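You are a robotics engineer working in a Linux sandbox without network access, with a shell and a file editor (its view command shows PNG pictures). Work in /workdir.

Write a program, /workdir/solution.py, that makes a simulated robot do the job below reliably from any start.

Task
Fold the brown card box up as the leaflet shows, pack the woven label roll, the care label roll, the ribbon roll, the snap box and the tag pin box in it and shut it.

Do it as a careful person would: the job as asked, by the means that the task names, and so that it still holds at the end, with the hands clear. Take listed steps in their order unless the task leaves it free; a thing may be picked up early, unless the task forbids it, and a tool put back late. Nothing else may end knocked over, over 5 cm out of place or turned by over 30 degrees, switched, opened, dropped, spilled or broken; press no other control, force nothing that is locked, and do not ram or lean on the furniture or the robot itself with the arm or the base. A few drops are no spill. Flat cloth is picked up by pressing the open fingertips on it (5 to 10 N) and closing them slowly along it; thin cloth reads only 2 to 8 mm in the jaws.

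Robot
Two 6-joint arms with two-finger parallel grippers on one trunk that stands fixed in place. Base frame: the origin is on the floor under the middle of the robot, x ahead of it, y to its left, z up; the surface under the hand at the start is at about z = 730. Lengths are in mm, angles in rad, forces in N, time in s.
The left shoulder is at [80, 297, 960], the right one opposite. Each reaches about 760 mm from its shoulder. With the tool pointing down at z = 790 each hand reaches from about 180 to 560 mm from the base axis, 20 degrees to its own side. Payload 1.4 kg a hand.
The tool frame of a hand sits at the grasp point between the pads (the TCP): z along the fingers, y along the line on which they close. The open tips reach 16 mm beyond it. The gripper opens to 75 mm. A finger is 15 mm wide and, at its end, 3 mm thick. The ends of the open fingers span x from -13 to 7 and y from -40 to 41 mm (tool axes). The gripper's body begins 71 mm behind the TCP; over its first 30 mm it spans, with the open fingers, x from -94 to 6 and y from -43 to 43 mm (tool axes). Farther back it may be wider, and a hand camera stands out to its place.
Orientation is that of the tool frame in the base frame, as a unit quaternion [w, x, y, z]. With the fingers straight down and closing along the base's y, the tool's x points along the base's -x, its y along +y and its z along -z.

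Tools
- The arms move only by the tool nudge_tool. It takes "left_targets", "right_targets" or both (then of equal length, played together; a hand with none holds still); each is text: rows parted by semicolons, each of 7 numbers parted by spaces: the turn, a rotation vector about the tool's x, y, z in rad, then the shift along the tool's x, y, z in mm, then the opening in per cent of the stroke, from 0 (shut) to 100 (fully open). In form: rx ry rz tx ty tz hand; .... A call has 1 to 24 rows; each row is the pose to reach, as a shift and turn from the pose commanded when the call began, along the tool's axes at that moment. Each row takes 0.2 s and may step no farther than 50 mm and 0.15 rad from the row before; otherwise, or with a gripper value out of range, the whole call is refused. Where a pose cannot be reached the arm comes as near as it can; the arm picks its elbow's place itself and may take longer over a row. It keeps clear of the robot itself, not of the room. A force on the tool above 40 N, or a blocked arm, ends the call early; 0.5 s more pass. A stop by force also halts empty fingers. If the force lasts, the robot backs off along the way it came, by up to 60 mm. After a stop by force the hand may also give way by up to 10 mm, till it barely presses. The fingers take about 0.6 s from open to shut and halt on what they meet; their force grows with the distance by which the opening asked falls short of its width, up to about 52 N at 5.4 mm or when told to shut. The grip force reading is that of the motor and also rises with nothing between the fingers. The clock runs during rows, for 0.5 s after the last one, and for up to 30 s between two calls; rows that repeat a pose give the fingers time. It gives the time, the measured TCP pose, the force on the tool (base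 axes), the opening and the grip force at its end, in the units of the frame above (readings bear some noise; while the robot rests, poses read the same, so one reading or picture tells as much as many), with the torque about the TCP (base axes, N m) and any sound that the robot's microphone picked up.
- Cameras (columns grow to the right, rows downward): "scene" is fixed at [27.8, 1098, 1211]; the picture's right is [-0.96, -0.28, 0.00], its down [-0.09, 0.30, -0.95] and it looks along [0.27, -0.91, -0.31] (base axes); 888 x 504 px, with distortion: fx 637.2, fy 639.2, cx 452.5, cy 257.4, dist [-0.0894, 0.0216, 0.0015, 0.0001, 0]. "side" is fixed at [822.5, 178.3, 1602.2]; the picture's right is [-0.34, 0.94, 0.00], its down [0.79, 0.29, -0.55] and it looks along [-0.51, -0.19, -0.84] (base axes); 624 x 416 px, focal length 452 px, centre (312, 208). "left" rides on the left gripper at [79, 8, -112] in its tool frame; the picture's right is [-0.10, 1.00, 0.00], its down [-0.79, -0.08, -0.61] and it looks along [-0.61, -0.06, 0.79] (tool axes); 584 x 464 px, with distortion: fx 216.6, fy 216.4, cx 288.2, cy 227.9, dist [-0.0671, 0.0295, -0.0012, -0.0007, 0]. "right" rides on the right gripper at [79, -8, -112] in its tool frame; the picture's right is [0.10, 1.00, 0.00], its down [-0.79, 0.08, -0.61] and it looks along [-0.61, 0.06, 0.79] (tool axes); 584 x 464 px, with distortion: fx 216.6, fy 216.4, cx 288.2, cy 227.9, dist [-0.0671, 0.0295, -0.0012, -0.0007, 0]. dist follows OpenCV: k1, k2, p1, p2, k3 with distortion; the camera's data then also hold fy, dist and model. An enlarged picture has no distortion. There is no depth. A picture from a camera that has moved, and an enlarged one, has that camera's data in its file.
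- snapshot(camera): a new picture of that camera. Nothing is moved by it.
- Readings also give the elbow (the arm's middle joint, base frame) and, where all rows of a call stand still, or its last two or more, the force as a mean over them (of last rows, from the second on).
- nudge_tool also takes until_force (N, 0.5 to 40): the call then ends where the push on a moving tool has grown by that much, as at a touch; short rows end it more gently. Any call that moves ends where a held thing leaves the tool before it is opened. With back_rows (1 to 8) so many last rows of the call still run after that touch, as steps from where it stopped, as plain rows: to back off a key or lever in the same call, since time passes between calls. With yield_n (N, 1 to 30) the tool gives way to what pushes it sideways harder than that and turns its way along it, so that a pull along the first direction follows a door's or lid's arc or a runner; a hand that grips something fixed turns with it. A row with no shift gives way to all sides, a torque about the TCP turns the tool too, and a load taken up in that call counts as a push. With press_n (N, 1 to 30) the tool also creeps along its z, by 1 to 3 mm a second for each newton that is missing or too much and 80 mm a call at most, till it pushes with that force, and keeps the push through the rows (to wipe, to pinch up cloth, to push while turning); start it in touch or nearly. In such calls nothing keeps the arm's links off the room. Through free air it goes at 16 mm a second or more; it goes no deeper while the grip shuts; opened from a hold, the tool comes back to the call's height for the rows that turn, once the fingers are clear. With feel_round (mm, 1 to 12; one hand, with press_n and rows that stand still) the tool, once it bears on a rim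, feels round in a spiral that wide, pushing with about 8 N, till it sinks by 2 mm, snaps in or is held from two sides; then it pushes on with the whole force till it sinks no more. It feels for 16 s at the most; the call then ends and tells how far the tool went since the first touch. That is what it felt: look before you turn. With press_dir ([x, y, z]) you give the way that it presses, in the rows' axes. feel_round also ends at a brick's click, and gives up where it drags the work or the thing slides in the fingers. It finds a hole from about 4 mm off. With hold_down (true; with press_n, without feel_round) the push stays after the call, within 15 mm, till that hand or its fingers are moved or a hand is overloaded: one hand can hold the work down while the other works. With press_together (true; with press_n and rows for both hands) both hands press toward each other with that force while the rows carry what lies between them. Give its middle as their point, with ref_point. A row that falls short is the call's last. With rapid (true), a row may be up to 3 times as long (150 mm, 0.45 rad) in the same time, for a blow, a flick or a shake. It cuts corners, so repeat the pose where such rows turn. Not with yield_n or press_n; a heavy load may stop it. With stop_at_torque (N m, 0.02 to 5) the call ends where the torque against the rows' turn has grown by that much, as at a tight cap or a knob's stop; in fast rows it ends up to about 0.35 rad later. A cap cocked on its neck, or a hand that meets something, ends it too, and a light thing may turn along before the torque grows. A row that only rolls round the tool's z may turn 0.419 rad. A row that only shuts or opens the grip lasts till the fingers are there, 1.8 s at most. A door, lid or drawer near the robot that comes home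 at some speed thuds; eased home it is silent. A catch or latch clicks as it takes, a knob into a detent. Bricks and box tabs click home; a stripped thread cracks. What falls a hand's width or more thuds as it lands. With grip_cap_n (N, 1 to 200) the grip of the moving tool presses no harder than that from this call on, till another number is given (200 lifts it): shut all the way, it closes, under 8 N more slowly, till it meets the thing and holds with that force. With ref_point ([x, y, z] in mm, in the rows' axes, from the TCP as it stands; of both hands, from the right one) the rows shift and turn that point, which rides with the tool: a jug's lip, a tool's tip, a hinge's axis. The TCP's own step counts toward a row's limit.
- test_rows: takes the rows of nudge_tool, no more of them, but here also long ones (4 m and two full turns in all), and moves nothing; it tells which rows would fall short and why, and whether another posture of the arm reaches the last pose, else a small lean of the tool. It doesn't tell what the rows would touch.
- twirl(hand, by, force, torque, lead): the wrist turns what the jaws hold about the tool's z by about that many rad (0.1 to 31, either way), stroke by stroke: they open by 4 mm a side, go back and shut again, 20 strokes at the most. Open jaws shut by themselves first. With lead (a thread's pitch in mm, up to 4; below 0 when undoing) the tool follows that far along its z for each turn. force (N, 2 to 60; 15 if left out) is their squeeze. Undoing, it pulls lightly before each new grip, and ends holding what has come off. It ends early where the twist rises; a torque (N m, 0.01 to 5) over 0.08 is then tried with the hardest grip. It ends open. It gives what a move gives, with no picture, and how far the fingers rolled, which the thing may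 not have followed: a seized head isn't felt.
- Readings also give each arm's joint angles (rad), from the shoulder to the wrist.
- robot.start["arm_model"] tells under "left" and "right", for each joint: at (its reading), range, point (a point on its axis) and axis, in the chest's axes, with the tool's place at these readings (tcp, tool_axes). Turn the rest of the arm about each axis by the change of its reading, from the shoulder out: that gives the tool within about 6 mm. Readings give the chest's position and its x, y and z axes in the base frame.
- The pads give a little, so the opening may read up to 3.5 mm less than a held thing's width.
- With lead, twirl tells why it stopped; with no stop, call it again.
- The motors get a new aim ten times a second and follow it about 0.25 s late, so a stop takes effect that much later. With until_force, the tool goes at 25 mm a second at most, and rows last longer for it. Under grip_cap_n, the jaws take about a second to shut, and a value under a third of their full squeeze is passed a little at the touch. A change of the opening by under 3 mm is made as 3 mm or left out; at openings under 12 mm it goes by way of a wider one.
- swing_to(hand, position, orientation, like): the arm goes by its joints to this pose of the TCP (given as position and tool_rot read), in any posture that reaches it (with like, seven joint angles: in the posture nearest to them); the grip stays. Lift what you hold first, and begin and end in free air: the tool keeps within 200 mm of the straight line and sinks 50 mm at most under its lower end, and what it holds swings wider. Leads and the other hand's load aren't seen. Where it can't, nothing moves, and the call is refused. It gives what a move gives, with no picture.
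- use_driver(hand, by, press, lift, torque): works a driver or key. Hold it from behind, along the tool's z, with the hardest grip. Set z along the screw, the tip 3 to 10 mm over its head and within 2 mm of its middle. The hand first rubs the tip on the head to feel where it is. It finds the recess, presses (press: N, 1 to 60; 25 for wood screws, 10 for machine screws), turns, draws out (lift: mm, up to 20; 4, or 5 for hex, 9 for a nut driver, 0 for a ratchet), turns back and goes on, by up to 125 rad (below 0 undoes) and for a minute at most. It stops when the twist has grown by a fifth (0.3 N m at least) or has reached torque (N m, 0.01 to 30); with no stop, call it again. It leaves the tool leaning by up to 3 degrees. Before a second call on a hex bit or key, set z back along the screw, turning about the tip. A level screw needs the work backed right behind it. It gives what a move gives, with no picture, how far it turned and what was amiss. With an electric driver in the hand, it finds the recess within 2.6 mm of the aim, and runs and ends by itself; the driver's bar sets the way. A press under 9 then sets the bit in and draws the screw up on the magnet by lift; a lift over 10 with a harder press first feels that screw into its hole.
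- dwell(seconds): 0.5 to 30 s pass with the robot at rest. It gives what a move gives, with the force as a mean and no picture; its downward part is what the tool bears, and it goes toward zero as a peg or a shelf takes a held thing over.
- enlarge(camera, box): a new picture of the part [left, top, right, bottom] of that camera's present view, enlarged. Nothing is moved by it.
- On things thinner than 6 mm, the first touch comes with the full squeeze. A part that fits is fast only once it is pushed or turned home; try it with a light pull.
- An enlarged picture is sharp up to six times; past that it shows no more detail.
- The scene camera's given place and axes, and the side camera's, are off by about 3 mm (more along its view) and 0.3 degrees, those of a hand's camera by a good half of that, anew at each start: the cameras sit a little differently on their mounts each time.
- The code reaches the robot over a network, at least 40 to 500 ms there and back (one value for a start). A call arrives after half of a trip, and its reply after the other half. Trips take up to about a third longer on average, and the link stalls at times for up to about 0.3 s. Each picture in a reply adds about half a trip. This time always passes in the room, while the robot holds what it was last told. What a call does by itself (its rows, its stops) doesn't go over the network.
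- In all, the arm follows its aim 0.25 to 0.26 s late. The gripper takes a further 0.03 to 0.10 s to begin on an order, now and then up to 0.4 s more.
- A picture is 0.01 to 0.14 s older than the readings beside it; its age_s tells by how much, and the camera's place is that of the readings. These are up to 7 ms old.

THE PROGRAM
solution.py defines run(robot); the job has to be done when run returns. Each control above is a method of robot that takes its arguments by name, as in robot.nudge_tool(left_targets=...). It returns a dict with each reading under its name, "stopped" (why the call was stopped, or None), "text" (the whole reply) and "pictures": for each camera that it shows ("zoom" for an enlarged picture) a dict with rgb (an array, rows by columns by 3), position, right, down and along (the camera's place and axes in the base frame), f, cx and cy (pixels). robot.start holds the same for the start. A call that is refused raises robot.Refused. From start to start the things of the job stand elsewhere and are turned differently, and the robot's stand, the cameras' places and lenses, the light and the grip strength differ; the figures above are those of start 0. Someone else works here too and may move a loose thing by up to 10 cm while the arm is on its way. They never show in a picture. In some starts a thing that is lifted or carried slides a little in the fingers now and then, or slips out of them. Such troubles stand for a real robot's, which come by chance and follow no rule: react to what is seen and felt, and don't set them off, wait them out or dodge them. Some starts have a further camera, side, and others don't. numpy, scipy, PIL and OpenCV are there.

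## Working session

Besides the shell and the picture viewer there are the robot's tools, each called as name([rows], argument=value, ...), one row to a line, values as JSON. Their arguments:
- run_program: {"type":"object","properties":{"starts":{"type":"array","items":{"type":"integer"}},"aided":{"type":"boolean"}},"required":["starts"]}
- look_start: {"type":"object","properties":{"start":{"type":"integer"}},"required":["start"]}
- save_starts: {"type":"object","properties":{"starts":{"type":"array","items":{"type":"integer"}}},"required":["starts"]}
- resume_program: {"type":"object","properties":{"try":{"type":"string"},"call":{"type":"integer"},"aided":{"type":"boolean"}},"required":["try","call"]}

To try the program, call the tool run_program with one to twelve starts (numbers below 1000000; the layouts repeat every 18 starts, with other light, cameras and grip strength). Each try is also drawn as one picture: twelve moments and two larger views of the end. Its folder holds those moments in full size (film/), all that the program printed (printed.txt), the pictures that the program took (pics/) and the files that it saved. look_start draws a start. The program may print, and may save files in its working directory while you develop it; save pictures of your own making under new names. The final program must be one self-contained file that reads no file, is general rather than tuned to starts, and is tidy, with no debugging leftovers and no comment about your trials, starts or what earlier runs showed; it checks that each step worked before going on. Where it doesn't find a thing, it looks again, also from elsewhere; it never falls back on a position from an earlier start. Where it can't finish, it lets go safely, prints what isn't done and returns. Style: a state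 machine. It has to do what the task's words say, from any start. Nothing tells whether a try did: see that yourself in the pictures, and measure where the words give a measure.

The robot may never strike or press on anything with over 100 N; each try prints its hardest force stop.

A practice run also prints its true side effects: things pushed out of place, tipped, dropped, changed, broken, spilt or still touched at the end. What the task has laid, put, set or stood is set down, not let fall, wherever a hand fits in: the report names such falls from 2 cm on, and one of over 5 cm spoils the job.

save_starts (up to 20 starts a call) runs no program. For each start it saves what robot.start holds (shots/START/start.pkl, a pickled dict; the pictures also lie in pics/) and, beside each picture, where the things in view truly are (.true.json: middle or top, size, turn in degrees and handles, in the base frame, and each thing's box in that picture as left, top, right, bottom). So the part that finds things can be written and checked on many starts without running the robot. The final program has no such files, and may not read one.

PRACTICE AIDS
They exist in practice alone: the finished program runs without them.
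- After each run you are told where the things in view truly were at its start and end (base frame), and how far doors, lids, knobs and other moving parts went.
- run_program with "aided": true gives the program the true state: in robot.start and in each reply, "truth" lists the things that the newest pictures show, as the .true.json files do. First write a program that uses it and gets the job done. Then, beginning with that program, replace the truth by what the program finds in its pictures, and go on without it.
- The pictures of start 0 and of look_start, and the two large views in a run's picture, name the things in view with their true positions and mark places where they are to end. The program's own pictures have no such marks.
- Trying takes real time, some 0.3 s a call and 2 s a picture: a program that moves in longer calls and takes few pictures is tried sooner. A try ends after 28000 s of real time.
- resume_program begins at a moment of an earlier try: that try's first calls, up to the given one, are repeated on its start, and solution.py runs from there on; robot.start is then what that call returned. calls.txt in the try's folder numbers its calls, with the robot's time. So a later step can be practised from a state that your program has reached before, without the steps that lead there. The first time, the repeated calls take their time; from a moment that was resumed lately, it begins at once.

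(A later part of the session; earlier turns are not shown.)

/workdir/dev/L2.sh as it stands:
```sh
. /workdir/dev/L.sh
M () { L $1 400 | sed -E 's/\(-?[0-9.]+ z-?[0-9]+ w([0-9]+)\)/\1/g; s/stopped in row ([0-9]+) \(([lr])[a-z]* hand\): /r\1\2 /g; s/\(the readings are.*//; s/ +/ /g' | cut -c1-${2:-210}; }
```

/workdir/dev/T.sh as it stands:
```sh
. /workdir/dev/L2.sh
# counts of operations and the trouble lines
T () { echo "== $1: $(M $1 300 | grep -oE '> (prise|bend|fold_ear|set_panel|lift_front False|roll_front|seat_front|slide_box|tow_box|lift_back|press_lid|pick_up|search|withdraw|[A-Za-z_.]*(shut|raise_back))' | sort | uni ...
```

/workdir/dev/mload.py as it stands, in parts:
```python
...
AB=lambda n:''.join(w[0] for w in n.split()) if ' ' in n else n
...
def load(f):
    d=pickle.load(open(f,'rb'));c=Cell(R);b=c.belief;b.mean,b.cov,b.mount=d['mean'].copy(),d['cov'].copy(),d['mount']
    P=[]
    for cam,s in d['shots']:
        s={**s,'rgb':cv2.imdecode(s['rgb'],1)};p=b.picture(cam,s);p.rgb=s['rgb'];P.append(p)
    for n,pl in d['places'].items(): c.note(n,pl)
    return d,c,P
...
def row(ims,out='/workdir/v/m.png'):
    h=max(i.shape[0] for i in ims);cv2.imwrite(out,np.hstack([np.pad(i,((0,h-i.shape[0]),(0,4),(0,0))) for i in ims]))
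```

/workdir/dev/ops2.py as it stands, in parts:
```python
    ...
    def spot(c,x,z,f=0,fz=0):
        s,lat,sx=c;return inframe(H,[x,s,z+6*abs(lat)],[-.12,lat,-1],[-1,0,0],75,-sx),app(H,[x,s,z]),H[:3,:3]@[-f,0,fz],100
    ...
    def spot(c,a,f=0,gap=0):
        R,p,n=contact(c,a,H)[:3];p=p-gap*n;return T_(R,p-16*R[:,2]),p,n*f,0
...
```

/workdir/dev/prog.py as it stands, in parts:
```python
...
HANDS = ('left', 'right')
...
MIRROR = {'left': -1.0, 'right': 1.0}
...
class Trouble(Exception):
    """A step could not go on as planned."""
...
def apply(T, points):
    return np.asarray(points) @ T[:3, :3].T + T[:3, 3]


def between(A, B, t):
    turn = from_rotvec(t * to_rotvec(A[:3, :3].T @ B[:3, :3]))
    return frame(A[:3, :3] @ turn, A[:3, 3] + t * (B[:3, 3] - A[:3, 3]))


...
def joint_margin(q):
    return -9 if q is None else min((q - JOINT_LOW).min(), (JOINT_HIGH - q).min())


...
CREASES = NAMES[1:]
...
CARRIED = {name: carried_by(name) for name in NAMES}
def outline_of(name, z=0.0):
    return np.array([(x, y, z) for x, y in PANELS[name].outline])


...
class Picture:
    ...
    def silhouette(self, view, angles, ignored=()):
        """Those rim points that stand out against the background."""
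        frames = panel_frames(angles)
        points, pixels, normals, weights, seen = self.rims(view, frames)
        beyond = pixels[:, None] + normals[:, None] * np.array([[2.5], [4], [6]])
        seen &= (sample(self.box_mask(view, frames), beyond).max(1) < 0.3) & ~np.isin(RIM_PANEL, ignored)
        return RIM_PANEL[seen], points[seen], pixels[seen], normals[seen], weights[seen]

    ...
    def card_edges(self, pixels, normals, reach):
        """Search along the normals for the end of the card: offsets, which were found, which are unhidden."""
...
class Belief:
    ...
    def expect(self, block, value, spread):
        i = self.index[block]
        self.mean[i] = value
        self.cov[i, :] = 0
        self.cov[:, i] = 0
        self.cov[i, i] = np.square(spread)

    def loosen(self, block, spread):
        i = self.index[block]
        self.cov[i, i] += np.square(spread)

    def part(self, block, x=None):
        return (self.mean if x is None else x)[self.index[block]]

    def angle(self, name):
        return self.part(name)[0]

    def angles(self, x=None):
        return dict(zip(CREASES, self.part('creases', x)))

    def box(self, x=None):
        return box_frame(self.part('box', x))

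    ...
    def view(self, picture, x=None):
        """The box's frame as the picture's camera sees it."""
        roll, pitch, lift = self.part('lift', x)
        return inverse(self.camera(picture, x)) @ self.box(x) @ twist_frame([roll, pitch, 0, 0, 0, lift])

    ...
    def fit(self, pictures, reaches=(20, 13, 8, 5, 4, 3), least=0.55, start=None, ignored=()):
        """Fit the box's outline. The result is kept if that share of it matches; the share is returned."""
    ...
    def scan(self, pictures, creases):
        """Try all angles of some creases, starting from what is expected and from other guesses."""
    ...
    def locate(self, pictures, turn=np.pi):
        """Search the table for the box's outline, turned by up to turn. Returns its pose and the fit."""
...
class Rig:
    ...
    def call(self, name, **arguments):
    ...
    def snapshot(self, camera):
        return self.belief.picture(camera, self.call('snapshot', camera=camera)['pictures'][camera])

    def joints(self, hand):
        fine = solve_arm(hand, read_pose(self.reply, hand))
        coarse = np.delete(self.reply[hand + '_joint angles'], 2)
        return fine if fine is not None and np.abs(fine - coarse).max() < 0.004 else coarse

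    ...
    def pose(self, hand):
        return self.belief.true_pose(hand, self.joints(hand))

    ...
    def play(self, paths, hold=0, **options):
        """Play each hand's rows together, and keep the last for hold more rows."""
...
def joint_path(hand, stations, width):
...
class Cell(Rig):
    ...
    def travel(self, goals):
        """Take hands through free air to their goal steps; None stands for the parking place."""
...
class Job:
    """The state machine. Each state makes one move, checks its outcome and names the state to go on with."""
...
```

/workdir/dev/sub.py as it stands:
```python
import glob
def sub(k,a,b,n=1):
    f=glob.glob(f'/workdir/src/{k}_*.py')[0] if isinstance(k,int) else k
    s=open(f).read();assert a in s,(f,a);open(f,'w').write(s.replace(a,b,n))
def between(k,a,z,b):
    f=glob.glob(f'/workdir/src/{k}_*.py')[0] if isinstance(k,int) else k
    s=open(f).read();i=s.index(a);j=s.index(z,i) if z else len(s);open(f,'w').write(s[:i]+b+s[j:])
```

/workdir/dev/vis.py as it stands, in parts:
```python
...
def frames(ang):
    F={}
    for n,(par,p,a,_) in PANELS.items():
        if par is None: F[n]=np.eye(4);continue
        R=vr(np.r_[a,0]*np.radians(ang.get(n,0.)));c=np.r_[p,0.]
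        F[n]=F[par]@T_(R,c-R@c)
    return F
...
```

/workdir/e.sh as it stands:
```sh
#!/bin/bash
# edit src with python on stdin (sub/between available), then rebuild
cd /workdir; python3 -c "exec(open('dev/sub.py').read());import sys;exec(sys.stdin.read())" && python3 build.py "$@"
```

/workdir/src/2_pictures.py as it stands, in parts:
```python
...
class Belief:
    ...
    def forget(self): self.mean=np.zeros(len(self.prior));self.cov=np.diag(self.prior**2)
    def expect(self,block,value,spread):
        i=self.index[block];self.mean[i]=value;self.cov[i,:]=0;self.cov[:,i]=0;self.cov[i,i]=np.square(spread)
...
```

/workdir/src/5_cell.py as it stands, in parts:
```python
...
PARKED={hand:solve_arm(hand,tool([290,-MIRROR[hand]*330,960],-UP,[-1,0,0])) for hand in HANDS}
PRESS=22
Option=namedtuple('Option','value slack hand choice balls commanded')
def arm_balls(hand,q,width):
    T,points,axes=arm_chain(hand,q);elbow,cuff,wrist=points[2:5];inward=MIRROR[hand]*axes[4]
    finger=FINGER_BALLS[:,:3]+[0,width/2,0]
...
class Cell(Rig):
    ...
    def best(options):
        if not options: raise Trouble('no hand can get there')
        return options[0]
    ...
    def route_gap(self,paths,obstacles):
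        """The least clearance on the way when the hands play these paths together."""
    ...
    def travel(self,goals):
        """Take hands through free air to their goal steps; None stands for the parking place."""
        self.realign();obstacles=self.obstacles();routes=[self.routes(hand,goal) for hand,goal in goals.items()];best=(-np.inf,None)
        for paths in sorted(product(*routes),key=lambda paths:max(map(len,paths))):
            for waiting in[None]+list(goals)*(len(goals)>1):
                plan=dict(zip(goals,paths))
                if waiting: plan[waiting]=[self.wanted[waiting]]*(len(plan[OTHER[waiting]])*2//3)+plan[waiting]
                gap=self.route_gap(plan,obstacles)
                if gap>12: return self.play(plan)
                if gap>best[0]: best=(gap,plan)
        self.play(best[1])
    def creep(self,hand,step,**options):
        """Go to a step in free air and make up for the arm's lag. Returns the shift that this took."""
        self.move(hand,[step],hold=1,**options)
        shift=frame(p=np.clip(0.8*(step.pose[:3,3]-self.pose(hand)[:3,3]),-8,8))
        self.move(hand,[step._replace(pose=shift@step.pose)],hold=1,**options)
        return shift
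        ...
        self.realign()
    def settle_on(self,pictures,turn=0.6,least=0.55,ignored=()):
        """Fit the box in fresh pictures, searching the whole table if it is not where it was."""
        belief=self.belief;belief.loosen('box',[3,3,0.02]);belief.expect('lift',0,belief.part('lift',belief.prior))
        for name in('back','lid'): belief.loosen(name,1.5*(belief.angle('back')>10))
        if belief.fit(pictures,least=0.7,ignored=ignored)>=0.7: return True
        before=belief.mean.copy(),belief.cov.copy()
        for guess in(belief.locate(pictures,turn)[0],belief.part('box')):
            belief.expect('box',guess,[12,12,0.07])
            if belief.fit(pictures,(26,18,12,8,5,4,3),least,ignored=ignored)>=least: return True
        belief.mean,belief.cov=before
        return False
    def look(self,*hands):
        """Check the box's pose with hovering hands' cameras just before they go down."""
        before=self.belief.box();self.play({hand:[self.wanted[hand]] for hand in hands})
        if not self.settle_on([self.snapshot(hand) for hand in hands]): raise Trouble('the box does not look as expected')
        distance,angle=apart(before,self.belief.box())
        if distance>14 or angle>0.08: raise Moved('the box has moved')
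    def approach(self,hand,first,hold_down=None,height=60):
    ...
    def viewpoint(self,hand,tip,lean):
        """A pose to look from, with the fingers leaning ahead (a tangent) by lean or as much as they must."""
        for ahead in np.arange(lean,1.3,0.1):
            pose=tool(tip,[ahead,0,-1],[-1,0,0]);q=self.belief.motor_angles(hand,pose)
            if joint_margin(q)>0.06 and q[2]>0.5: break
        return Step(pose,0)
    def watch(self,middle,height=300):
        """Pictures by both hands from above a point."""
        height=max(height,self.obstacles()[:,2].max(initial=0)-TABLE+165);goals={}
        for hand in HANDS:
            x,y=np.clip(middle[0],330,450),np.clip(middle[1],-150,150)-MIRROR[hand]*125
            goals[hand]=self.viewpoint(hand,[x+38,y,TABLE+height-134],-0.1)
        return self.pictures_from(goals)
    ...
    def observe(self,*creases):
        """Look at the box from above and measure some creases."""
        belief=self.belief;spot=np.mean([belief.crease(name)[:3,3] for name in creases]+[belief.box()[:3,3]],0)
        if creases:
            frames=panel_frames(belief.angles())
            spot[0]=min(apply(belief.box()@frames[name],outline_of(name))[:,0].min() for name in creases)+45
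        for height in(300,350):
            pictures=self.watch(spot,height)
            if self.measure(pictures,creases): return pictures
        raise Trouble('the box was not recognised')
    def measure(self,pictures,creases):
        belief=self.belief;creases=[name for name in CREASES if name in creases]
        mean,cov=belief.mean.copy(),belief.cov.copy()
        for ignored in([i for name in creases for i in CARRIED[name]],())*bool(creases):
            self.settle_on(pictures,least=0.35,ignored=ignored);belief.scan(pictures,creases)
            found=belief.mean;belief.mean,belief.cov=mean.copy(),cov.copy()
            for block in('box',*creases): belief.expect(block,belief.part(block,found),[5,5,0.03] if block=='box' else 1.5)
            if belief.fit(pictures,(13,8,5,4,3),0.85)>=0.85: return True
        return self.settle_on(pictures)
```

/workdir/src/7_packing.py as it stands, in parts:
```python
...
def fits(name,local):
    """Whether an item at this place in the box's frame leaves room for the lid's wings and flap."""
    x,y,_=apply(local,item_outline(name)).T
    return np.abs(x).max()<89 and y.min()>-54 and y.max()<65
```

resume_program(try="117_start47", call=300)

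```text
start 47: the program ran to its end; ended at 542 s after 11 calls; force stops 0; side effects: none; picture: runs/121_start47/film.png
truly, at the start (base frame, mm): brown card box middle [371.0, 11.0, 731.0], turned -30.0 degrees; woven label roll middle [589.0, -211.0, 739.0], turned 108.0 degrees; brown card box inside top [372.0, 13.0, 733.0], turned -30.0 degrees; care label roll middle [623.0, -112.0, 740.0], turned -11.0 degrees; ribbon roll middle [588.0, 33.0, 738.0], turned -110.0 degrees; snap box middle [656.0, 255.0, 740.0], turned 94.0 degrees; tag pin box middle [681.0, 131.0, 740.0], turned -29.0 degrees; thread reel middle [365.0, 520.0, 757.0], turned 90.0 degrees; spare label bundle middle [285.0, 522.0, 742.0], turned -84.0 degrees; brown card box right front ear middle [429.0, -128.0, 731.0], turned to -0.0 degrees (shut 90.0, open 0.0); brown card box inner wall middle [301.0, -110.0, 731.0], turned to 0.0 degrees (shut 90.0, open 0.0); brown card box wall top middle [314.0, -88.0, 731.0], turned to -0.0 degrees (shut 90.0, open 0.0); brown card box front wall middle [327.0, -66.0, 731.0], turned to -0.0 degrees (shut 90.0, open 0.0); small square tray middle [320.0, 410.0, 741.0], turned -90.0 degrees; brown card box right side middle [475.0, -48.0, 731.0], turned to 0.0 degrees (shut 90.0, open 0.0); folded yellow t-shirt middle [525.0, 450.0, 761.0], turned -89.0 degrees
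truly, at the end (base frame, mm): brown card box middle [376.0, -44.0, 731.0], turned -8.0 degrees; woven label roll middle [589.0, -211.0, 739.0], turned 108.0 degrees; brown card box inside top [376.0, -42.0, 733.0], turned -8.0 degrees; care label roll middle [623.0, -112.0, 740.0], turned -11.0 degrees; ribbon roll middle [588.0, 33.0, 738.0], turned -110.0 degrees; snap box middle [656.0, 255.0, 740.0], turned 94.0 degrees; tag pin box middle [681.0, 131.0, 740.0], turned -29.0 degrees; brown card box right back ear middle [459.0, 10.0, 757.0], turned to 86.6 degrees (shut 90.0, open 0.0); brown card box right front ear middle [437.0, -118.0, 757.0], turned to 87.6 degrees (shut 90.0, open 0.0); brown card box right lid wing middle [509.0, 115.0, 732.0], turned to 0.5 degrees (shut 90.0, open 0.0); brown card box right side middle [474.0, -58.0, 754.0], turned to 83.6 degrees (shut 90.0, open 0.0); brown card box back wall middle [389.0, 45.0, 731.0], turned to 0.0 degrees (shut 90.0, open 0.0); brown card box wall top middle [359.0, -158.0, 732.0], turned to 0.8 degrees (shut 90.0, open 0.0); brown card box inner wall middle [356.0, -183.0, 732.0], turned to 0.1 degrees (shut 90.0, open 0.0); brown card box lid middle [401.0, 128.0, 732.0], turned to 0.0 degrees (shut 90.0, open 0.0); brown card box front wall middle [363.0, -132.0, 732.0], turned to 0.0 degrees (shut 90.0, open 0.0)
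truly, parts that move: brown card box right front ear turns from 90 (shut) to 0 (open) degrees: -0 at the start, -25.4 to 160.4 on the way, 87.6 at the end; brown card box inner wall turns from 90 (shut) to 0 (open) degrees: 0 at the start, 0 to 0.2 on the way, 0.1 at the end; brown card box wall top turns from 90 (shut) to 0 (open) degrees: -0 at the start, -0.1 to 0.8 on the way, 0.8 at the end; brown card box front wall turns from 90 (shut) to 0 (open) degrees: -0 at the start, -0.1 to 1 on the way, 0 at the end; brown card box right side turns from 90 (shut) to 0 (open) degrees: 0 at the start, 0 to 148.4 on the way, 83.6 at the end; brown card box lid turns from 90 (shut) to 0 (open) degrees: -0 at the start, -0.2 to 1.7 on the way, 0 at the end; brown card box back wall turns from 90 (shut) to 0 (open) degrees: -0 at the start, -1 to 6 on the way, 0 at the end; brown card box left lid wing turns from 90 (shut) to 0 (open) degrees: 0 at the start, 0 to 0.3 on the way, 0.3 at the end
None [278. 188.] [411.2  58.  999.6] [ 0.8 -0.1 -0.6] 0.022
None [279. 184.] [411.2  58.  999.6] [ 0.8 -0.1 -0.6] 0.029
None [279. 181.] [411.2  58.  999.6] [ 0.8 -0.1 -0.6] 0.048
None [280. 176.] [411.3  58.  999.6] [ 0.8 -0.1 -0.6] 0.035
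None [281. 172.] [411.2  58.  999.5] [ 0.8 -0.1 -0.6] 0.022
538.8 [0.494, 1.045, 0.0, 0.492, 1.286, 1.614, 0.473] [-5.9, 3.2, -2.8] [-0.24, -0.39, -0.03] None
None [283. 164.] [ 412.    57.8 1001.1] [ 0.8 -0.1 -0.6] 0.02
540.1 [0.494, 1.045, 0.0, 0.492, 1.286, 1.614, 0.473] [-5.9, 2.3, -2.3] [-0.26, -0.38, -0.03] None
None [283. 164.] [ 412.1   57.8 1001.1] [ 0.8 -0.1 -0.6] 0.043
541.4 [0.494, 1.047, 0.0, 0.49, 1.286, 1.614, 0.473] [-6.2, 4.0, -2.9] [-0.23, -0.38, -0.01] None
None [283. 164.] [ 412.1   57.7 1001.1] [ 0.8 -0.1 -0.6] 0.031
```

```bash
cd /workdir && cut -c1-200 runs/121*/printed.txt | head -20
```

```text
None [278. 188.] [411.2  58.  999.6] [ 0.8 -0.1 -0.6] 0.022
None [279. 184.] [411.2  58.  999.6] [ 0.8 -0.1 -0.6] 0.029
None [279. 181.] [411.2  58.  999.6] [ 0.8 -0.1 -0.6] 0.048
None [280. 176.] [411.3  58.  999.6] [ 0.8 -0.1 -0.6] 0.035
None [281. 172.] [411.2  58.  999.5] [ 0.8 -0.1 -0.6] 0.022
538.8 [0.494, 1.045, 0.0, 0.492, 1.286, 1.614, 0.473] [-5.9, 3.2, -2.8] [-0.24, -0.39, -0.03] None
None [283. 164.] [ 412.    57.8 1001.1] [ 0.8 -0.1 -0.6] 0.02
540.1 [0.494, 1.045, 0.0, 0.492, 1.286, 1.614, 0.473] [-5.9, 2.3, -2.3] [-0.26, -0.38, -0.03] None
None [283. 164.] [ 412.1   57.8 1001.1] [ 0.8 -0.1 -0.6] 0.043
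541.4 [0.494, 1.047, 0.0, 0.49, 1.286, 1.614, 0.473] [-6.2, 4.0, -2.9] [-0.23, -0.38, -0.01] None
None [283. 164.] [ 412.1   57.7 1001.1] [ 0.8 -0.1 -0.6] 0.031
```

```bash
cd /workdir && ./e.sh <<'EOF'
between(5,"                gap=self.route_gap(plan,obstacles)\n","    def creep(","""                gap=self.route_gap(plan,obstacles)
                if gap>best[0]: best=(gap,plan)
                if gap>12: break
            if best[0]>12: break
        self.play(best[1],hold=10*any(row.q[2]<STRETCHED for path in best[1].values() for row in path))
""")
sub(5,"PRESS=22\n","PRESS=22\n\"# With its elbow straighter than this, an arm goes on flexing for two seconds after its motors have stopped.\"\nSTRETCHED=0.8\n")
sub(5,"if joint_margin(q)>0.06 and q[2]>0.5: break","if joint_margin(q)>0.06 and q[2]>0.7: break")
between(5,"    def settle_on(","    def look(",'''    def settle_on(self,pictures,turn=0.6,least=0.55,ignored=()):
        """Fit the box in fresh pictures, searching the table if it has moved. Returns the matching share."""
        belief=self.belief;belief.loosen('box',[3,3,0.02]);belief.expect('lift',0,belief.part('lift',belief.prior))
        for name in('back','lid'): belief.loosen(name,1.5*(belief.angle('back')>10))
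        before=belief.copy();fits=[(belief.fit(pictures,least=0,ignored=ignored),belief.copy())]
        if fits[0][0]<0.7:
            belief.restore(before)
            for guess in(belief.locate(pictures,turn)[0],belief.part('box')):
                belief.restore(before);belief.expect('box',guess,[12,12,0.07])
                fits.append((belief.fit(pictures,(26,18,12,8,5,4,3),0,ignored=ignored),belief.copy()))
                if fits[-1][0]>=0.7: break
        share,fitted=max(fits,key=lambda fit:fit[0]);belief.restore(fitted if share>=0.8 else before)
        if least<=share<0.8:
            "# A poor match tells roughly how the box lies, but nothing about the robot."
            for block in('box','creases'): belief.mean[belief.index[block]]=belief.part(block,fitted[0])
        return share
''')
sub(5,"        if not self.settle_on([self.snapshot(hand) for hand in hands]): raise","        if self.settle_on([self.snapshot(hand) for hand in hands])<0.55: raise")
between(5,"            spot[0]=min(apply(belief.box()@frames[name]","\0" if 0 else "        raise Trouble('the box was not recognised')","""            nearest=min(apply(belief.box()@frames[name],outline_of(name))[:,0].min() for name in creases)
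            spot[0]=min(nearest+45,belief.part('box')[0]+25)
        for height,nearer,least in((300,0,0.8),(350,30,0.55)):
            pictures=self.watch(spot-[nearer,0,0],height)
            if self.measure(pictures,creases,least): return pictures
""")
s=open('src/5_cell.py').read();i=s.index("    def measure(")
open('src/5_cell.py','w').write(s[:i]+'''    def measure(self,pictures,creases,least):
        """Find the box's pose from its known panels and scan the creases, then refine all of it."""
        belief=self.belief;creases=[name for name in CREASES if name in creases];before=belief.copy()
        for ignored,spread in(([i for name in creases for i in CARRIED[name]],1.5),((),4))*bool(creases):
            self.settle_on(pictures,least=0.35,ignored=ignored);belief.scan(pictures,creases)
            found=belief.mean;belief.restore(before)
            for block in('box',*creases): belief.expect(block,belief.part(block,found),[5,5,0.03] if block=='box' else spread)
            if belief.fit(pictures,(13,8,5,4,3),0.85)>=0.85: return True
        if self.settle_on(pictures)>=least: return True
        belief.restore(before)
        return False
''')
sub(2,"    def expect(self,block,value,spread):","    def copy(self): return self.mean.copy(),self.cov.copy()\n    def restore(self,copy): self.mean,self.cov=(array.copy() for array in copy)\n    def expect(self,block,value,spread):")
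EOF
grep -n "settle_on" src/[1346789]*; cat src/7_packing.py src/3_finding.py
```

```text
3322 lines; long: [1093, 1221, 2739, 3038]
src/6_folding.py:428:            cell.settle_on([cell.snapshot(helper)],0.2)
"§ Moving the items"
SURE=0.8
PLAY=11
AMPLE=14
CLEAR=38
CARRY_HEIGHTS=(35,62,90,130,180)
GRASP_LEANS=(-15,0,8,16,24,31,37,42,47)
class Hold(namedtuple('Hold','name hand lean turn')):
    """How a hand holds an item: the fingers lean by so many degrees, in a plane turned from the item's x."""
    def span(self): return ITEMS[self.name].size[int(abs(np.cos(self.turn))>0.7)]
    def bearing(self,point): return np.arctan2(point[1]+MIRROR[self.hand]*300,point[0]-60)
    def roll(self,place): return wrap(yaw_of(place)+self.turn-self.bearing(place[:3,3]))
    def step(self,point,yaw,width):
        """The jaws round the item when the middle of its underside is at point."""
        c,s=cos_sin(self.lean);ahead=rot_z(yaw)[:,0];along=s*ahead-c*UP
        tip=point+4*s*ahead+(7+3*abs(s))*UP
        return Step(tool(tip,along,-ahead),width)
    def at(self,place,width): return self.step(place[:3,3],yaw_of(place)+self.turn,width)
def hold_slack(cell,hold,place,obstacles):
    """The slack with which a hand can pick an item up at a place, or set it down there."""
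    if abs(hold.roll(place))>1.9: return -99
    step=hold.at(place,hold.span()+PLAY);slack=cell.rate(hold.hand,[step,step.up(70)],obstacles)[0]
    return min(slack,2*finger_gap(step,obstacles)-4,AMPLE)
def hold_value(cell,hold,place,slack):
    awkward=abs(hold.lean)/8+abs(hold.roll(place))
    return slack+2*min(slack-3,0)-awkward-cell.variety*cell.random.random()
def spot_items(cell,picture,names,middle,half):
    """Look for items round a point, on the table and in the box. Returns the sure finds as (score, place)."""
    camera=cell.belief.camera(picture);finds={}
    for name in names:
        score,place=find_item(name,picture,camera,middle,half,TABLE)
        if score>=SURE and cell.is_over_floor(place):
            score,place=find_item(name,picture,camera,place[:3,3],(15,15),TABLE+2*HALF_CARD)
        if score>=SURE: finds[name]=(score,place)
    return finds
def search(cell,names):
    """Look over the table from one place after another until the items are found. Returns those missing."""
    best={};names=list(names)
    for name in names: cell.forget(name)
    for x,sideways,lean in((490,125,0.45),(480,340,0.45),(400,125,0),(380,340,0),(520,220,0.7)):
        height=max(TABLE+165,cell.obstacles()[:,2].max(initial=0)+50)
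        x,sideways=[x,sideways]+cell.variety*cell.random.uniform(-3,3,2)
        goals={hand:cell.viewpoint(hand,[x,-MIRROR[hand]*sideways,height],lean) for hand in HANDS}
        for picture in cell.pictures_from(goals):
            eye=cell.belief.camera(picture)[:3,3]
            for name,(score,place) in spot_items(cell,picture,names,eye+[110+160*lean,0,0],(230,260)).items():
                value=min(score,1.3)-np.linalg.norm(place[:3,3]-eye)/500
                if value>best.get(name,(-np.inf,))[0]: best[name]=(value,place)
        if len(best)==len(names) and(sideways>300 or min(value for value,_ in best.values())>0.5): break
    for name,(_,place) in best.items(): cell.note(name,place)
    return[name for name in names if name not in best]
def slot_places(cell,hold):
    """The free slots with the ways to lie in them, as (place, cost). The awkward near slot goes first."""
    item=ITEMS[hold.name];taken=[local[:2,3] for name,local in cell.packed.items() if name!=hold.name]
    room=cdist(item.slots,taken+[(0,999)]).min(1);box=cell.belief.box()
    slots=[slot for slot,gap in zip(item.slots,room) if gap>=min(47,room.max())]
    turns=np.radians(np.arange(0,360,15 if item.is_round else 180))
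    return[(box@frame(rot_z(turn),[*slot,HALF_CARD]),slot[0]*box[0,0]/12) for slot,turn in product(slots,turns)]
def spare_places(cell,name,origin,zone,later):
    """Free places on the table outside a zone, as (place, cost). They should be handy among later obstacles."""
    x,y=np.meshgrid(np.arange(cell.far_bound-42,max(300,cell.near_edge+60),-12),np.arange(cell.right_bound+65,cell.left_bound-50,12))
    spots=np.c_[x.ravel(),y.ravel()];others=[place[:2,3] for place in cell.items.values()]
    room=np.minimum(cdist(spots,zone).min(1)-CLEAR-4,cdist(spots,others+[(0,0)]).min(1)-70)
    reach=np.hypot(spots[:,0]-60,np.abs(spots[:,1])-300)
    costs=np.maximum(0,20-room)/4+np.maximum(0,reach-540)/8+np.linalg.norm(spots-origin,axis=1)/80;chosen=[]
    for i in np.argsort(costs):
        if room[i]>0 and reach[i]<660 and all(np.linalg.norm(spots[i]-spots[j])>45 for j in chosen): chosen.append(i)
    is_round=ITEMS[name].is_round;places=[]
    holds=[Hold(name,hand,lean,np.radians(turn)) for hand,lean,turn in product(HANDS,(0,16,24),range(0,360,30) if is_round else(90,270))]
    for i in chosen[:22]:
        for yaw in range(0,360,30):
            place=frame(rot_z(np.radians(yaw)),[*spots[i],TABLE])
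            if yaw==0 or not is_round: ease=max(hold_slack(cell,hold,place,later) for hold in holds)
            places.append((place,costs[i]+np.clip(8-ease,0,14)))
    return places
def best_place(cell,hold,spare):
    """The best place for a held item, in a slot or else among some spare places, as (slack, value, place)."""
    obstacles=cell.obstacles(skip=[hold.name]);best=(-99,-np.inf,None)
    for place,cost in sorted(slot_places(cell,hold) if spare is None else spare,key=lambda entry:entry[1]):
        if AMPLE-cost<best[1]: break
        slack=hold_slack(cell,hold,place,obstacles);value=hold_value(cell,hold,place,slack)-cost
        if slack>-15 and value>best[1]: best=(slack,value,place)
    return best
def plan_hold(cell,name,spare=None):
    """The best hold for taking an item to a slot, or to a spare place. Returns it with its slack."""
    place=cell.places()[name];obstacles=cell.obstacles(skip=[name]);best=(-np.inf,None,-99);picks={}
    for hand,lean,turn in product(HANDS,GRASP_LEANS,np.arange(0,360,15 if ITEMS[name].is_round else 90)):
        hold=Hold(name,hand,lean,np.radians(turn));slack=hold_slack(cell,hold,place,obstacles)
        value=hold_value(cell,hold,place,slack);kind=(hand,lean,hold.span())
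        if slack>-15 and value>picks.get(kind,(-np.inf,))[0]: picks[kind]=(value,hold,slack)
    for value,hold,slack in picks.values():
        slack_there,value_there,_=best_place(cell,hold,spare)
        if value+value_there>best[0]: best=(value+value_there,hold,min(slack,slack_there))
    return best[1:]
def is_held(cell,hold): return -7<cell.opening(hold.hand)-hold.span()<4
def pick_up(cell,hold):
    """Look at an item from close by, take it, and check that it is in the jaws."""
    name,hand=hold.name,hold.hand;planned=place=cell.places()[name]
    obstacles=cell.obstacles(skip=[name])
    width=next((w for w in(OPEN,hold.span()+20) if finger_gap(hold.at(place,w),obstacles)>6),hold.span()+PLAY)
    cell.travel({hand:hold.at(place,width).up(90),OTHER[hand]:None})
    for height in(90,50):
        cell.move(hand,[hold.at(place,width).up(height)],hold=1);picture=cell.snapshot(hand)
        finds=spot_items(cell,picture,[name],place[:3,3],(30,30)) or spot_items(cell,picture,[name],place[:3,3],(130,130))
        if not finds and height<90: break
        if not finds: cell.forget(name);raise Moved(f'the {name} is not where it was')
        place=finds[name][1];turned=wrap(2*(yaw_of(place)-yaw_of(planned)))/2*(not ITEMS[name].is_round)
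        place=frame(rot_z(yaw_of(planned)+turned),place[:3,3]);cell.note(name,place)
        if apart(place,planned)[0]>16 or abs(turned)>0.2: raise Moved(f'the {name} has moved')
    step=hold.at(place,width);step=step._replace(pose=cell.creep(hand,step.up(26))@step.pose)
    cell.move(hand,[step],50,hold=1)
    if cell.pose(hand)[2,3]>hold.at(place,width).pose[2,3]+8: raise Trouble(f'the fingers did not get round the {name}')
    cell.move(hand,[step._replace(width=0)],hold=6,grip_cap_n=14)
    if not is_held(cell,hold): raise Trouble(f'the {name} was missed')
    cell.hold=hold;cell.forget(name)
    return place
def carry_way(cell,hold,start,end):
    """Steps from one place to above another, each as low as a wide berth round all things allows."""
    obstacles=cell.obstacles();tall=obstacles[obstacles[:,2]>TABLE+55];detours=[[]];m=MIRROR[hold.hand]
    if len(tall):
        passes=sorted((tall[:,1].min()-25,tall[:,1].max()+35),key=lambda y:abs(y-start[1,3]))
        detours+=[[(tall[:,0].max()+berth,y) for y in ys] for ys in(passes,passes[1:]) for berth in(66,90)]
    def at(point,roll,lean,height):
        return hold._replace(lean=lean).step(np.r_[point,TABLE+height],hold.bearing(point)+roll,hold.span())
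    def value_of(step):
        slack,balls,_=cell.rate(hold.hand,[step])
        if balls is None: return slack
        berth=(cdist(balls[0,BULK],obstacles).min(1)-RADII[BULK]).min()
        return min(0,slack-6,berth-24,finger_gap(step,obstacles)-15)-(step.pose[2,3]-TABLE)/20
    def lowest(point,roll,lean):
        least=obstacles[np.linalg.norm(obstacles[:,:2]-point,axis=1)<ITEMS[hold.name].size[0]/2+26,2].max(initial=0)-TABLE+12+abs(lean-hold.lean)/4
        heights=[height for height in CARRY_HEIGHTS if height>=least] or[least]
        return max(heights,key=lambda height:value_of(at(point,roll,lean,height)))
    best=(-np.inf,None)
    for(more_roll,lean),detour in product(((0,hold.lean),(0,28),(0.45*m,28),(0.9*m,28)),detours):
        corners=np.array([start[:2,3],*detour,end[:2,3]])
        legs=[np.linspace(a,b,int(np.linalg.norm(b-a)/22)+2)[1:] for a,b in zip(corners,corners[1:])]
        points=np.vstack([corners[:1],*legs]);midway=np.minimum(1,2.2*np.sin(np.linspace(0,np.pi,len(points))))
        rolls=np.linspace(hold.roll(start),hold.roll(end),len(points))+midway*more_roll
        stations=list(zip(points,rolls,hold.lean+midway*(lean-hold.lean)))
        index=np.arange(len(stations))
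        heights=([lowest(*station) for station in stations]-25*np.abs(index[:,None]-index)).max(1)
        steps=[at(*station,height) for station,height in zip(stations,heights)]
        values=[value_of(step) for step in steps];value=min(values)+sum(values)/16
        if value>best[0]: best=(value,steps)
        if min(values)>-4.8: break
    return[step._replace(width=0) for step in best[1]]
def set_down(cell,start,spare):
    """Carry the held item to a slot, or to a spare place, and let go once it stands."""
    hold=cell.hold;hand=hold.hand;place=best_place(cell,hold,spare)[2]
    if place is None: raise Trouble(f'there is no place for the {hold.name}')
    way=carry_way(cell,hold,start,place)
    cell.move(hand,way[:1],60,carrying=True);cell.move(hand,way[1:],130,0.7,carrying=True)
    if spare is None:
        before=cell.belief.box();cell.look(hand);place=cell.belief.box()@inverse(before)@place
    if not is_held(cell,hold): raise Trouble(f'the {hold.name} has slipped out')
    step=hold.at(place,0);above=62 if spare is None else 25
    step=step._replace(pose=cell.creep(hand,step.up(above),carrying=True)@step.pose)
    cell.move(hand,[step.up(10)],60,carrying=True)
    cell.move(hand,[step.adding(-1.5*UP)],30,hold=1,carrying=True)
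    if cell.pose(hand)[2,3]>hold.at(place,0).pose[2,3]+13: raise Trouble(f'the {hold.name} met something on its way down')
    opened=step._replace(width=hold.span()+PLAY);cell.hold=None;cell.note(hold.name,place)
    cell.move(hand,[step]+[opened]*4+[opened.up(25),opened.up(80)],60)
def fits(name,local):
    """Whether an item at this place in the box's frame leaves room for the lid's wings and flap."""
    x,y,_=apply(local,item_outline(name)).T
    return np.abs(x).max()<89 and y.min()>-54 and y.max()<65
"§ Finding the items"
def find_table_edge(belief,picture):
    """The x of the table's near edge: the farthest long line across the view. None if there is none."""
    corner,step=np.array([130,-540]),2;pixels,seen=picture.plan_view(belief.camera(picture),corner,(540,120),step,TABLE)
    card=picture.box_mask(belief.view(picture),panel_frames(belief.angles()))
    clear=cv2.erode(sample(picture.free*(1-card),pixels),np.ones((1,7),np.uint8))>0.9
    slope=cv2.blur(cv2.Sobel(sample(picture.light,pixels),-1,1,0,scale=1/8),(1,9))
    on_line=cv2.dilate(np.abs(slope),np.ones((1,5),np.uint8))>0.012
    share=(on_line&clear).sum(0)/np.maximum(clear.sum(0),150);lines=np.flatnonzero(share>0.65)
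    return corner[0]+step*(lines[-1]-2) if len(lines) else None
def colour_map(picture,colour):
    """How much each pixel looks like the body of an item of that colour."""
    red,yellow=picture.red,picture.yellow
    if colour=='red': return np.clip(red-np.abs(yellow),0,1.3)
    if colour=='blue': return ramp(-yellow,0.05,0.35)*ramp(-red,0.02,0.2)
    if colour=='green': return ramp(-red,0.05,0.35)*ramp(yellow,0.0,0.15)
    return picture.light if colour=='white' else -picture.light
def ring_mean(layer,inner,outer,sector=None):
    y,x=np.mgrid[-outer:outer+1,-outer:outer+1];ring=(np.hypot(x,y)>=inner)&(np.hypot(x,y)<=outer)
    if sector is not None: ring&=np.abs(wrap(np.arctan2(y,x)-sector*np.pi/3))<np.pi/6
    return cv2.filter2D(layer,-1,np.float32(ring/ring.sum()))
def ring_roughness(layer,inner,outer):
    """How much a ring varies, beyond the even slope that shading gives."""
    mean=ring_mean(layer,inner,outer);variance=ring_mean(layer**2,inner,outer)-mean**2
    for ticks in np.indices(layer.shape,np.float32):
        variance-=(ring_mean(layer*ticks,inner,outer)-mean*ticks)**2*4/(inner**2+outer**2)
    return np.sqrt(np.maximum(variance,0))
def roll_response(colour,layer,tint):
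    """How well a roll is centred on each pixel of a plan view at 1 mm a pixel; 1 is a sure match."""
    sectors=range(6)
    if colour=='white':
        steps=np.sort([ring_mean(layer,17,21,s)-ring_mean(layer,25,29,s) for s in sectors],0)
        core=ring_mean(layer,8,10);groove=np.minimum(ring_mean(layer,0,4),ring_mean(layer,13,16))-core
        plain=ramp(ring_roughness(layer,13,20),0.16,0.08)*ramp(ring_mean(tint,12,20),0.25,0.15)
        return np.sqrt(np.maximum(steps[1]+steps[2],0)*np.maximum(groove+0.005,0)/0.015)*plain
    body=np.min([ring_mean(layer,12,19,s) for s in sectors],0);response=body-ring_mean(layer,0,8)
    if colour=='red': return response/0.35*ramp(body,0.35,0.6)
    own=ring_mean(tint,12,19)
    contrasts=[np.maximum(body-ring_mean(layer,27,31,s),2*(ring_mean(tint,27,31,s)-own)) for s in sectors]
    return response/0.6*ramp(np.sort(contrasts,0)[2],0.1,0.35)*ramp(own,0.6,0.4)
def match_carton(name,layer,slant):
    """Match a small box's label, rim and sides in a plan view. Returns the score, the pixel and the turn."""
    half=45;best=(0,None,0)
    def paint(corners):
        mask=np.zeros((2*half+1,)*2,np.uint8)
        return np.float32(cv2.fillConvexPoly(mask,cv2.convexHull(np.int32((corners[:,:2]+half)*8)),1,shift=3))
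    for offsets in(np.arange(0,180,9),np.arange(-6,7,1.5)):
        for yaw in best[2]+np.radians(offsets):
            top,label=(item_outline(name,grow)@rot_z(yaw).T for grow in(0,-3.5))
            template=cv2.GaussianBlur(paint(np.r_[top,top+slant])-paint(label),(0,0),1.2)
            _,peak,_,at=cv2.minMaxLoc(cv2.matchTemplate(layer,template,cv2.TM_CCOEFF_NORMED))
            if peak>best[0]: best=(peak,np.array(at)+half,yaw)
    return best[0]/0.6,best[1],best[2]
def find_item(name,picture,camera,middle,half,z):
    """Look for an item standing at height z within half (x, y) of middle. Returns a score and its place."""
    item=ITEMS[name];top=z+item.height;edge=36
    colour=np.float32(colour_map(picture,item.colour))
    def plan(middle,half):
        corner=np.round(middle[:2])-half
        return corner,*picture.plan_view(camera,corner,(2*half[1]+1,2*half[0]+1),1,top)
    corner,pixels,seen=plan(middle,np.array(half)+edge);layer=sample(colour,pixels)
    if item.is_round:
        tint=sample(np.float32(np.hypot(picture.red,picture.yellow)),pixels)
        response=roll_response(item.colour,layer,tint)*(ring_mean(np.float32(seen),0,24)>0.97)
        _,score,_,at=cv2.minMaxLoc(cv2.GaussianBlur(response,(0,0),1.5)[edge:-edge,edge:-edge])
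        return score,frame(p=[*(corner+at+edge),z])
    _,amount,_,at=cv2.minMaxLoc(ring_mean(layer,0,34)[edge:-edge,edge:-edge])
    if amount<0.04: return 0,None
    middle=corner+at+edge;corner,pixels,seen=plan(middle,np.array([75,75]))
    slant=(camera[:3,3]-[*middle,top])*item.height/(camera[2,3]-z)
    score,at,yaw=match_carton(name,sample(colour,pixels),slant)
    if at is None or not seen[at[1]-28:at[1]+29,at[0]-28:at[0]+29].all(): return 0,None
    return score,frame(rot_z(yaw),[*(corner+at),z])
```

```bash
cd /workdir/dev && cat > t4.py <<'E'
from mload import *
np.set_printoptions(precision=2,suppress=True,linewidth=200)
ims=[]
for f in sys.argv[1:]:
    d,c,P=load('/workdir/runs/'+f+'.pkl');b=c.belief;t=d['truth'];b0=b.part('box').copy()
    r=c.settle_on(P,least=0.3)
    print(f,P[0].joints,'%.2f'%r,(b0-t['box'])*[1,1,57],(b.part('box')-t['box'])*[1,1,57],{AB(k):(round(b.angle(k)),round(t[k])) for k in CREASES if k in t and abs(t[k]-b.angle(k))>3})
    p=P[0];im=p.rgb[...,::-1].copy();pn,pts,px,nm,w=p.silhouette(b.view(p),b.angles());off,found,free=p.card_edges(px,nm,3)
    for q,fo,fr in zip(px,found,free): cv2.circle(im,tuple(np.int32(q+.5)),1,(0,255,0) if fo else (0,0,255) if fr else (255,0,0),-1)
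    ims.append(im[:400,30:550])
row(ims)
E
python3 t4.py 117_start35/l0571 117_start49/l0736 117_start49/l0763
```

```text
117_start35/l0571 [ 0.64  0.56  1.84  0.18  1.4  -0.19] 0.56 [-4.25 -2.   -0.26] [-4.26 -5.67 -0.62] {'back': (40, 34), 'lw': (97, 94)}
117_start49/l0736 [0.83 0.79 1.43 0.64 2.13 1.28] 0.45 [-10.32  -2.4   -0.79] [-9.14 -2.52 -0.6 ] {'back': (39, 32), 'lw': (99, 88)}
117_start49/l0763 [0.8  0.81 1.35 0.71 2.02 1.26] 0.53 [-9.32 -2.4  -0.79] [-8.87 -3.56 -1.11] {'back': (38, 33), 'lw': (99, 88)}
```

View /workdir/v/m.png

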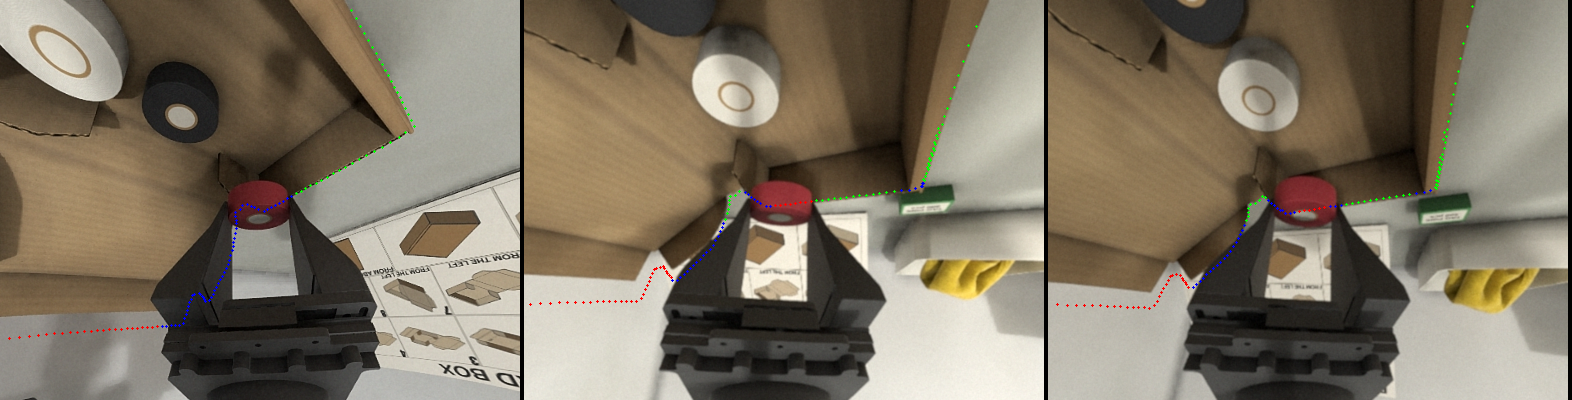

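```bash
cd /workdir/dev && . T.sh; for r in 117_start49 117_start35 117_start50 117_start51 109_start23 109_start28 109_start29; do echo "$r: $(M ../runs/$r 400 | grep -oE '(back|lid)=[-0-9/]+|> (lift_back|pick_up|Lid[._a-z]*|raise_back|shut|tow_box)' | tr '\n' ' ' | sed 's/> //g; s/pick_up/P/g; s/tow_box/T/g')"; done; M ../runs/117_start49 250 | tail -32 | head -29
```

```text
117_start49: P P P P T T T T lift_back back=19 lid=0/-0 back=43 lid=-0/1 P P P back=41/31 T back=39 P P P back=34 P P P back=86/87 lid=91/96 
117_start35: P T T T lift_back back=19 lid=-0/-0 back=41 lid=1/1 P P P P T back=34/34 P P P P P back=86/87 lid=95/95 
117_start50: P T T T lift_back back=19 lid=-0/-0 back=41 lid=1/0 P P P P P P P P P back=86/87 lid=95/96 
117_start51: P P T T T lift_back back=19 lid=0/-0 back=42 lid=1/1 P P P P P P P P back=86/87 lid=95/96 
109_start23: P P P P T T T lift_back back=16 lid=3/-0 back=43 lid=2/3 P P P P P P back=39 P P back=86/87 lid=95/96 
109_start28: P P T T T lift_back back=18 lid=0/-1 back=42 lid=1/1 P P P P P P P P back=87/88 lid=93/96 
109_start29: P T T T lift_back back=14 lid=-0/-1 lift_back back=18 lid=1/-0 back=41 lid=1/1 P P P P P P back=86/87 lid=95/96 
pack: the box does not look as expected
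> withdraw
[737]> set_down None way n2 zmax61 s25 to [437 7 733] LOOK@741 False (0.444,0.115,0.457) [-10.3 -2.4 -0.8]
pack: the box does not look as expected
> withdraw
[743]> set_down way n8 zmax89 s25 to [552 -77 730]
hold ribbon roll slot (right,31,1.05) s9
> pick_up (ribbon roll,right,31,1.05) MISS@755 rr MISS@755 rr
> set_down None way n8 zmax89 s25 to [437 7 733] LOOK@763 False (0.477,0.0812,0.529) [-9.3 -2.4 -0.8]
pack: the box does not look as expected
> withdraw
[764]> set_down None way n2 zmax61 s25 to [437 7 733] LOOK@768 False (0.5,0.0688,0.52) [-9.3 -2.4 -0.8]
pack: the box does not look as expected
> withdraw
[769]> set_down None way n2 zmax61 s25 to [437 7 733] LOOK@773 True (0.359,0.0829,0.796) [-6 -5.3 -1.4] rr [-56 24]
hold snap box slot (right,31,4.71) s-10
hold snap box spot (right,24,0) s-9
> pick_up (snap box,right,24,0)
pack: the right hand cannot reach 
> withdraw 381,26,-176 back=34 lw=99/88
[784]hold snap box slot (right,31,4.71) s-5
hold snap box spot (right,31,4.71) s-5
> pick_up (snap box,right,31,4.71) ITEM@789 sb 1.46 [-11 -3] 2
> set_down way n9 zmax89 s25 to [456 -293 730]
[800]hold snap box slot (right,24,4.71) s14
> pick_up (snap box,right,24,4.71) ITEM@803 sb 1.49 [-11 -2] -0.5 ITEM@805 sb 1.47 [-11 -2] -0.5
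> set_down None way n28 zmax62 s10 to [341 50 733] sb [38 -27] 380,26,-176 lw=99/88 ITEM@823 wlr 2.04 [-9 -2] 0 ITEM@823 clr 3.1 [-10 -3] 0 ITEM@823 rr 2.02 [-9 -4] 0 ITEM@823 sb 1.54 [-9 -3] -1 ITEM@823 wlr 1.56 [-10 -1] 0 ITEM@823 clr 3.39 [-10 -3]
[823]hold tag pin box slot (left,31,1.57) s8
> pick_up (tag pin box,left,31,1.57) ITEM@828 tpb 1.49 [-6 -9] -1.5
```

```bash
cd /workdir/dev && . T.sh; M ../runs/117_start49 600 | sed -E 's/ITEM@[0-9]+ [a-z]+ [0-9.]+ \[[-0-9 ]+\] [-0-9.]+ ?//g' | grep -A16 'back=43' | cut -c1-200; echo; M ../runs/117_start35 600 | sed -E 's/ITEM@[0-9]+ [a-z]+ [0-9.]+ \[[-0-9 ]+\] [-0-9.]+ ?//g' | grep -A40 'back=41' | cut -c1-170; grep -E 'roll middle|snap box|tag pin' /dev/null
```

```text
[633]> lid False R s25 (-30,0,-1,0) L s25 (0,0,-1,0) gap110 380,25,-176 back=43 lid=-0/1 lw=99/88
[646]hold woven label roll slot (right,0,1.31) s13
> pick_up (woven label roll,right,0,1.31) 
> set_down None way n23 zmax130 s9 to [325 -3 733] wlr [56 24] 379,25,-176 lw=99/88 
[669]hold care label roll slot (right,8,0) s14
> pick_up (care label roll,right,8,0) 
> set_down None way n26 zmax130 s4 to [381 -1 733] clr [-0 26] 379,26,-176 lw=99/88 
[692]hold ribbon roll slot (right,37,0.262) s12
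> pick_up (ribbon roll,right,37,0.262) MISS@695 rr MISS@695 rr
pack: the ribbon roll is not where it was
> withdraw @701 0.72 385,22,-164 back=41/31 lw=99/88
[701]> search = ()
> tow_box R s25 (0,0.25,-1,0) @722 0.82 380,27,-176 back=39 lw=99/88
hold ribbon roll slot (right,37,0.785) s12
> pick_up (ribbon roll,right,37,0.785) 
> set_down None way n10 zmax130 s25 to [437 7 733] LOOK@736 False (0.451,0,0.436) [-10.3 -2.4 -0.8]
pack: the box does not look as expected

[482]> lid False R s25 (0,0,-1,0) L s25 (0,0,-1,0) gap118 379,25,184 back=41 lid=1/1
[495]hold woven label roll slot (right,31,0.785) s14
> pick_up (woven label roll,right,31,0.785)
> set_down None way n12 zmax129 s12 to [380 -1 733] wlr [0 26] 380,24,184 
[517]hold care label roll slot (right,8,0.524) s0
hold care label roll spot (right,0,5.5) s14
> pick_up (care label roll,right,0,5.5)
> set_down way n6 zmax90 s22 to [461 -233 730]
[534]hold care label roll slot (right,8,5.24) s0
> pick_up (care label roll,right,8,5.24)
> set_down None way n25 zmax130 s25 to [325 -3 733] LOOK@548 True (0.23,0.822) [-4 -1.1 0 ]
pack: the box has moved
> withdraw
[549]> set_down None way n3 zmax62 s25 to [310 19 733] clr [56 24]
hold ribbon roll slot (left,31,5.76) s4
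> pick_up (ribbon roll,left,31,5.76)
> set_down None way n10 zmax61 s25 to [421 8 733] LOOK@571 False (0.556,0.0261,0.548) [-4.3 -2 -0.3]
pack: the box does not look as expected
> withdraw
[572]> set_down None way n2 zmax61 s25 to [421 8 733] LOOK@576 False (0.548,0.00697,0.548) [-4.3 -2 -0.3]
pack: the box does not look as expected
> withdraw
[577]> set_down way n12 zmax61 s25 to [377 223 730]
> tow_box L s25 (0,-0.25,-1,0) 379,26,183 back=34/34
hold ribbon roll slot (left,31,4.45) s4
> pick_up (ribbon roll,left,31,4.45)
> set_down None way n12 zmax61 s25 to [437 5 733] rr [-56 24] 379,24,183 
[619]hold snap box slot (left,31,4.71) s8
> pick_up (snap box,left,31,4.71) MISS@624 sb MISS@624 sb
pack: the snap box was missed
> withdraw 379,24,183 
[634]hold snap box slot (left,31,4.71) s8
> pick_up (snap box,left,31,4.71) MISS@637 sb MISS@637 sb
pack: the snap box is not where it was
> withdraw 379,25,183 
[643]> search = ()
hold snap box slot (left,16,4.71) s-0
> pick_up (snap box,left,16,4.71)
> set_down None way n17 zmax62 s25 to [340 50 733] sb [38 -27] 380,25,183 sb [41 -33]
[669]hold tag pin box slot (left,0,1.57) s14
> pick_up (tag pin box,left,0,1.57)
```

```bash
cd /workdir && cat > dev/x_st.py <<'E'
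def exp(j):
    c=j.cell;c.travel(dict.fromkeys(HANDS))
    def img(h): return np.float32(c.call('snapshot',camera=h)['pictures'][h]['rgb']).mean(2)[20:190,190:390]
    for h in HANDS:
        for q3 in(1.6,0.9,1.6,0.7,1.6,0.6,0.9,0.5,0.6,0.5,0.7,0.4,1.6):
            q=np.array([0.3*-MIRROR[h]*-1*0+0.1,1.25-0.62*q3,q3,0,1.57,0.1]);q[3]=2.88-q[1]-q[2]
            c.play({h:joint_path(h,[c.wanted[h].q,q],0)});a=img(h);q0=c.joints(h);c.call('dwell',seconds=3.5);b=img(h)
            print(h,q3,c.joints(h).round(2),(c.joints(h)-q0).round(2)[1:4],np.round(cv2.phaseCorrelate(a,b)[0]),c.pose(h)[:3,3].round())
    raise Stop
Job.ears=exp
E
python3 build.py dev extra=x_st.py resume=/workdir/runs/117_start47/s0315.pkl
```

```text
3455 lines; long: [1093, 1221, 2739, 3038]
```

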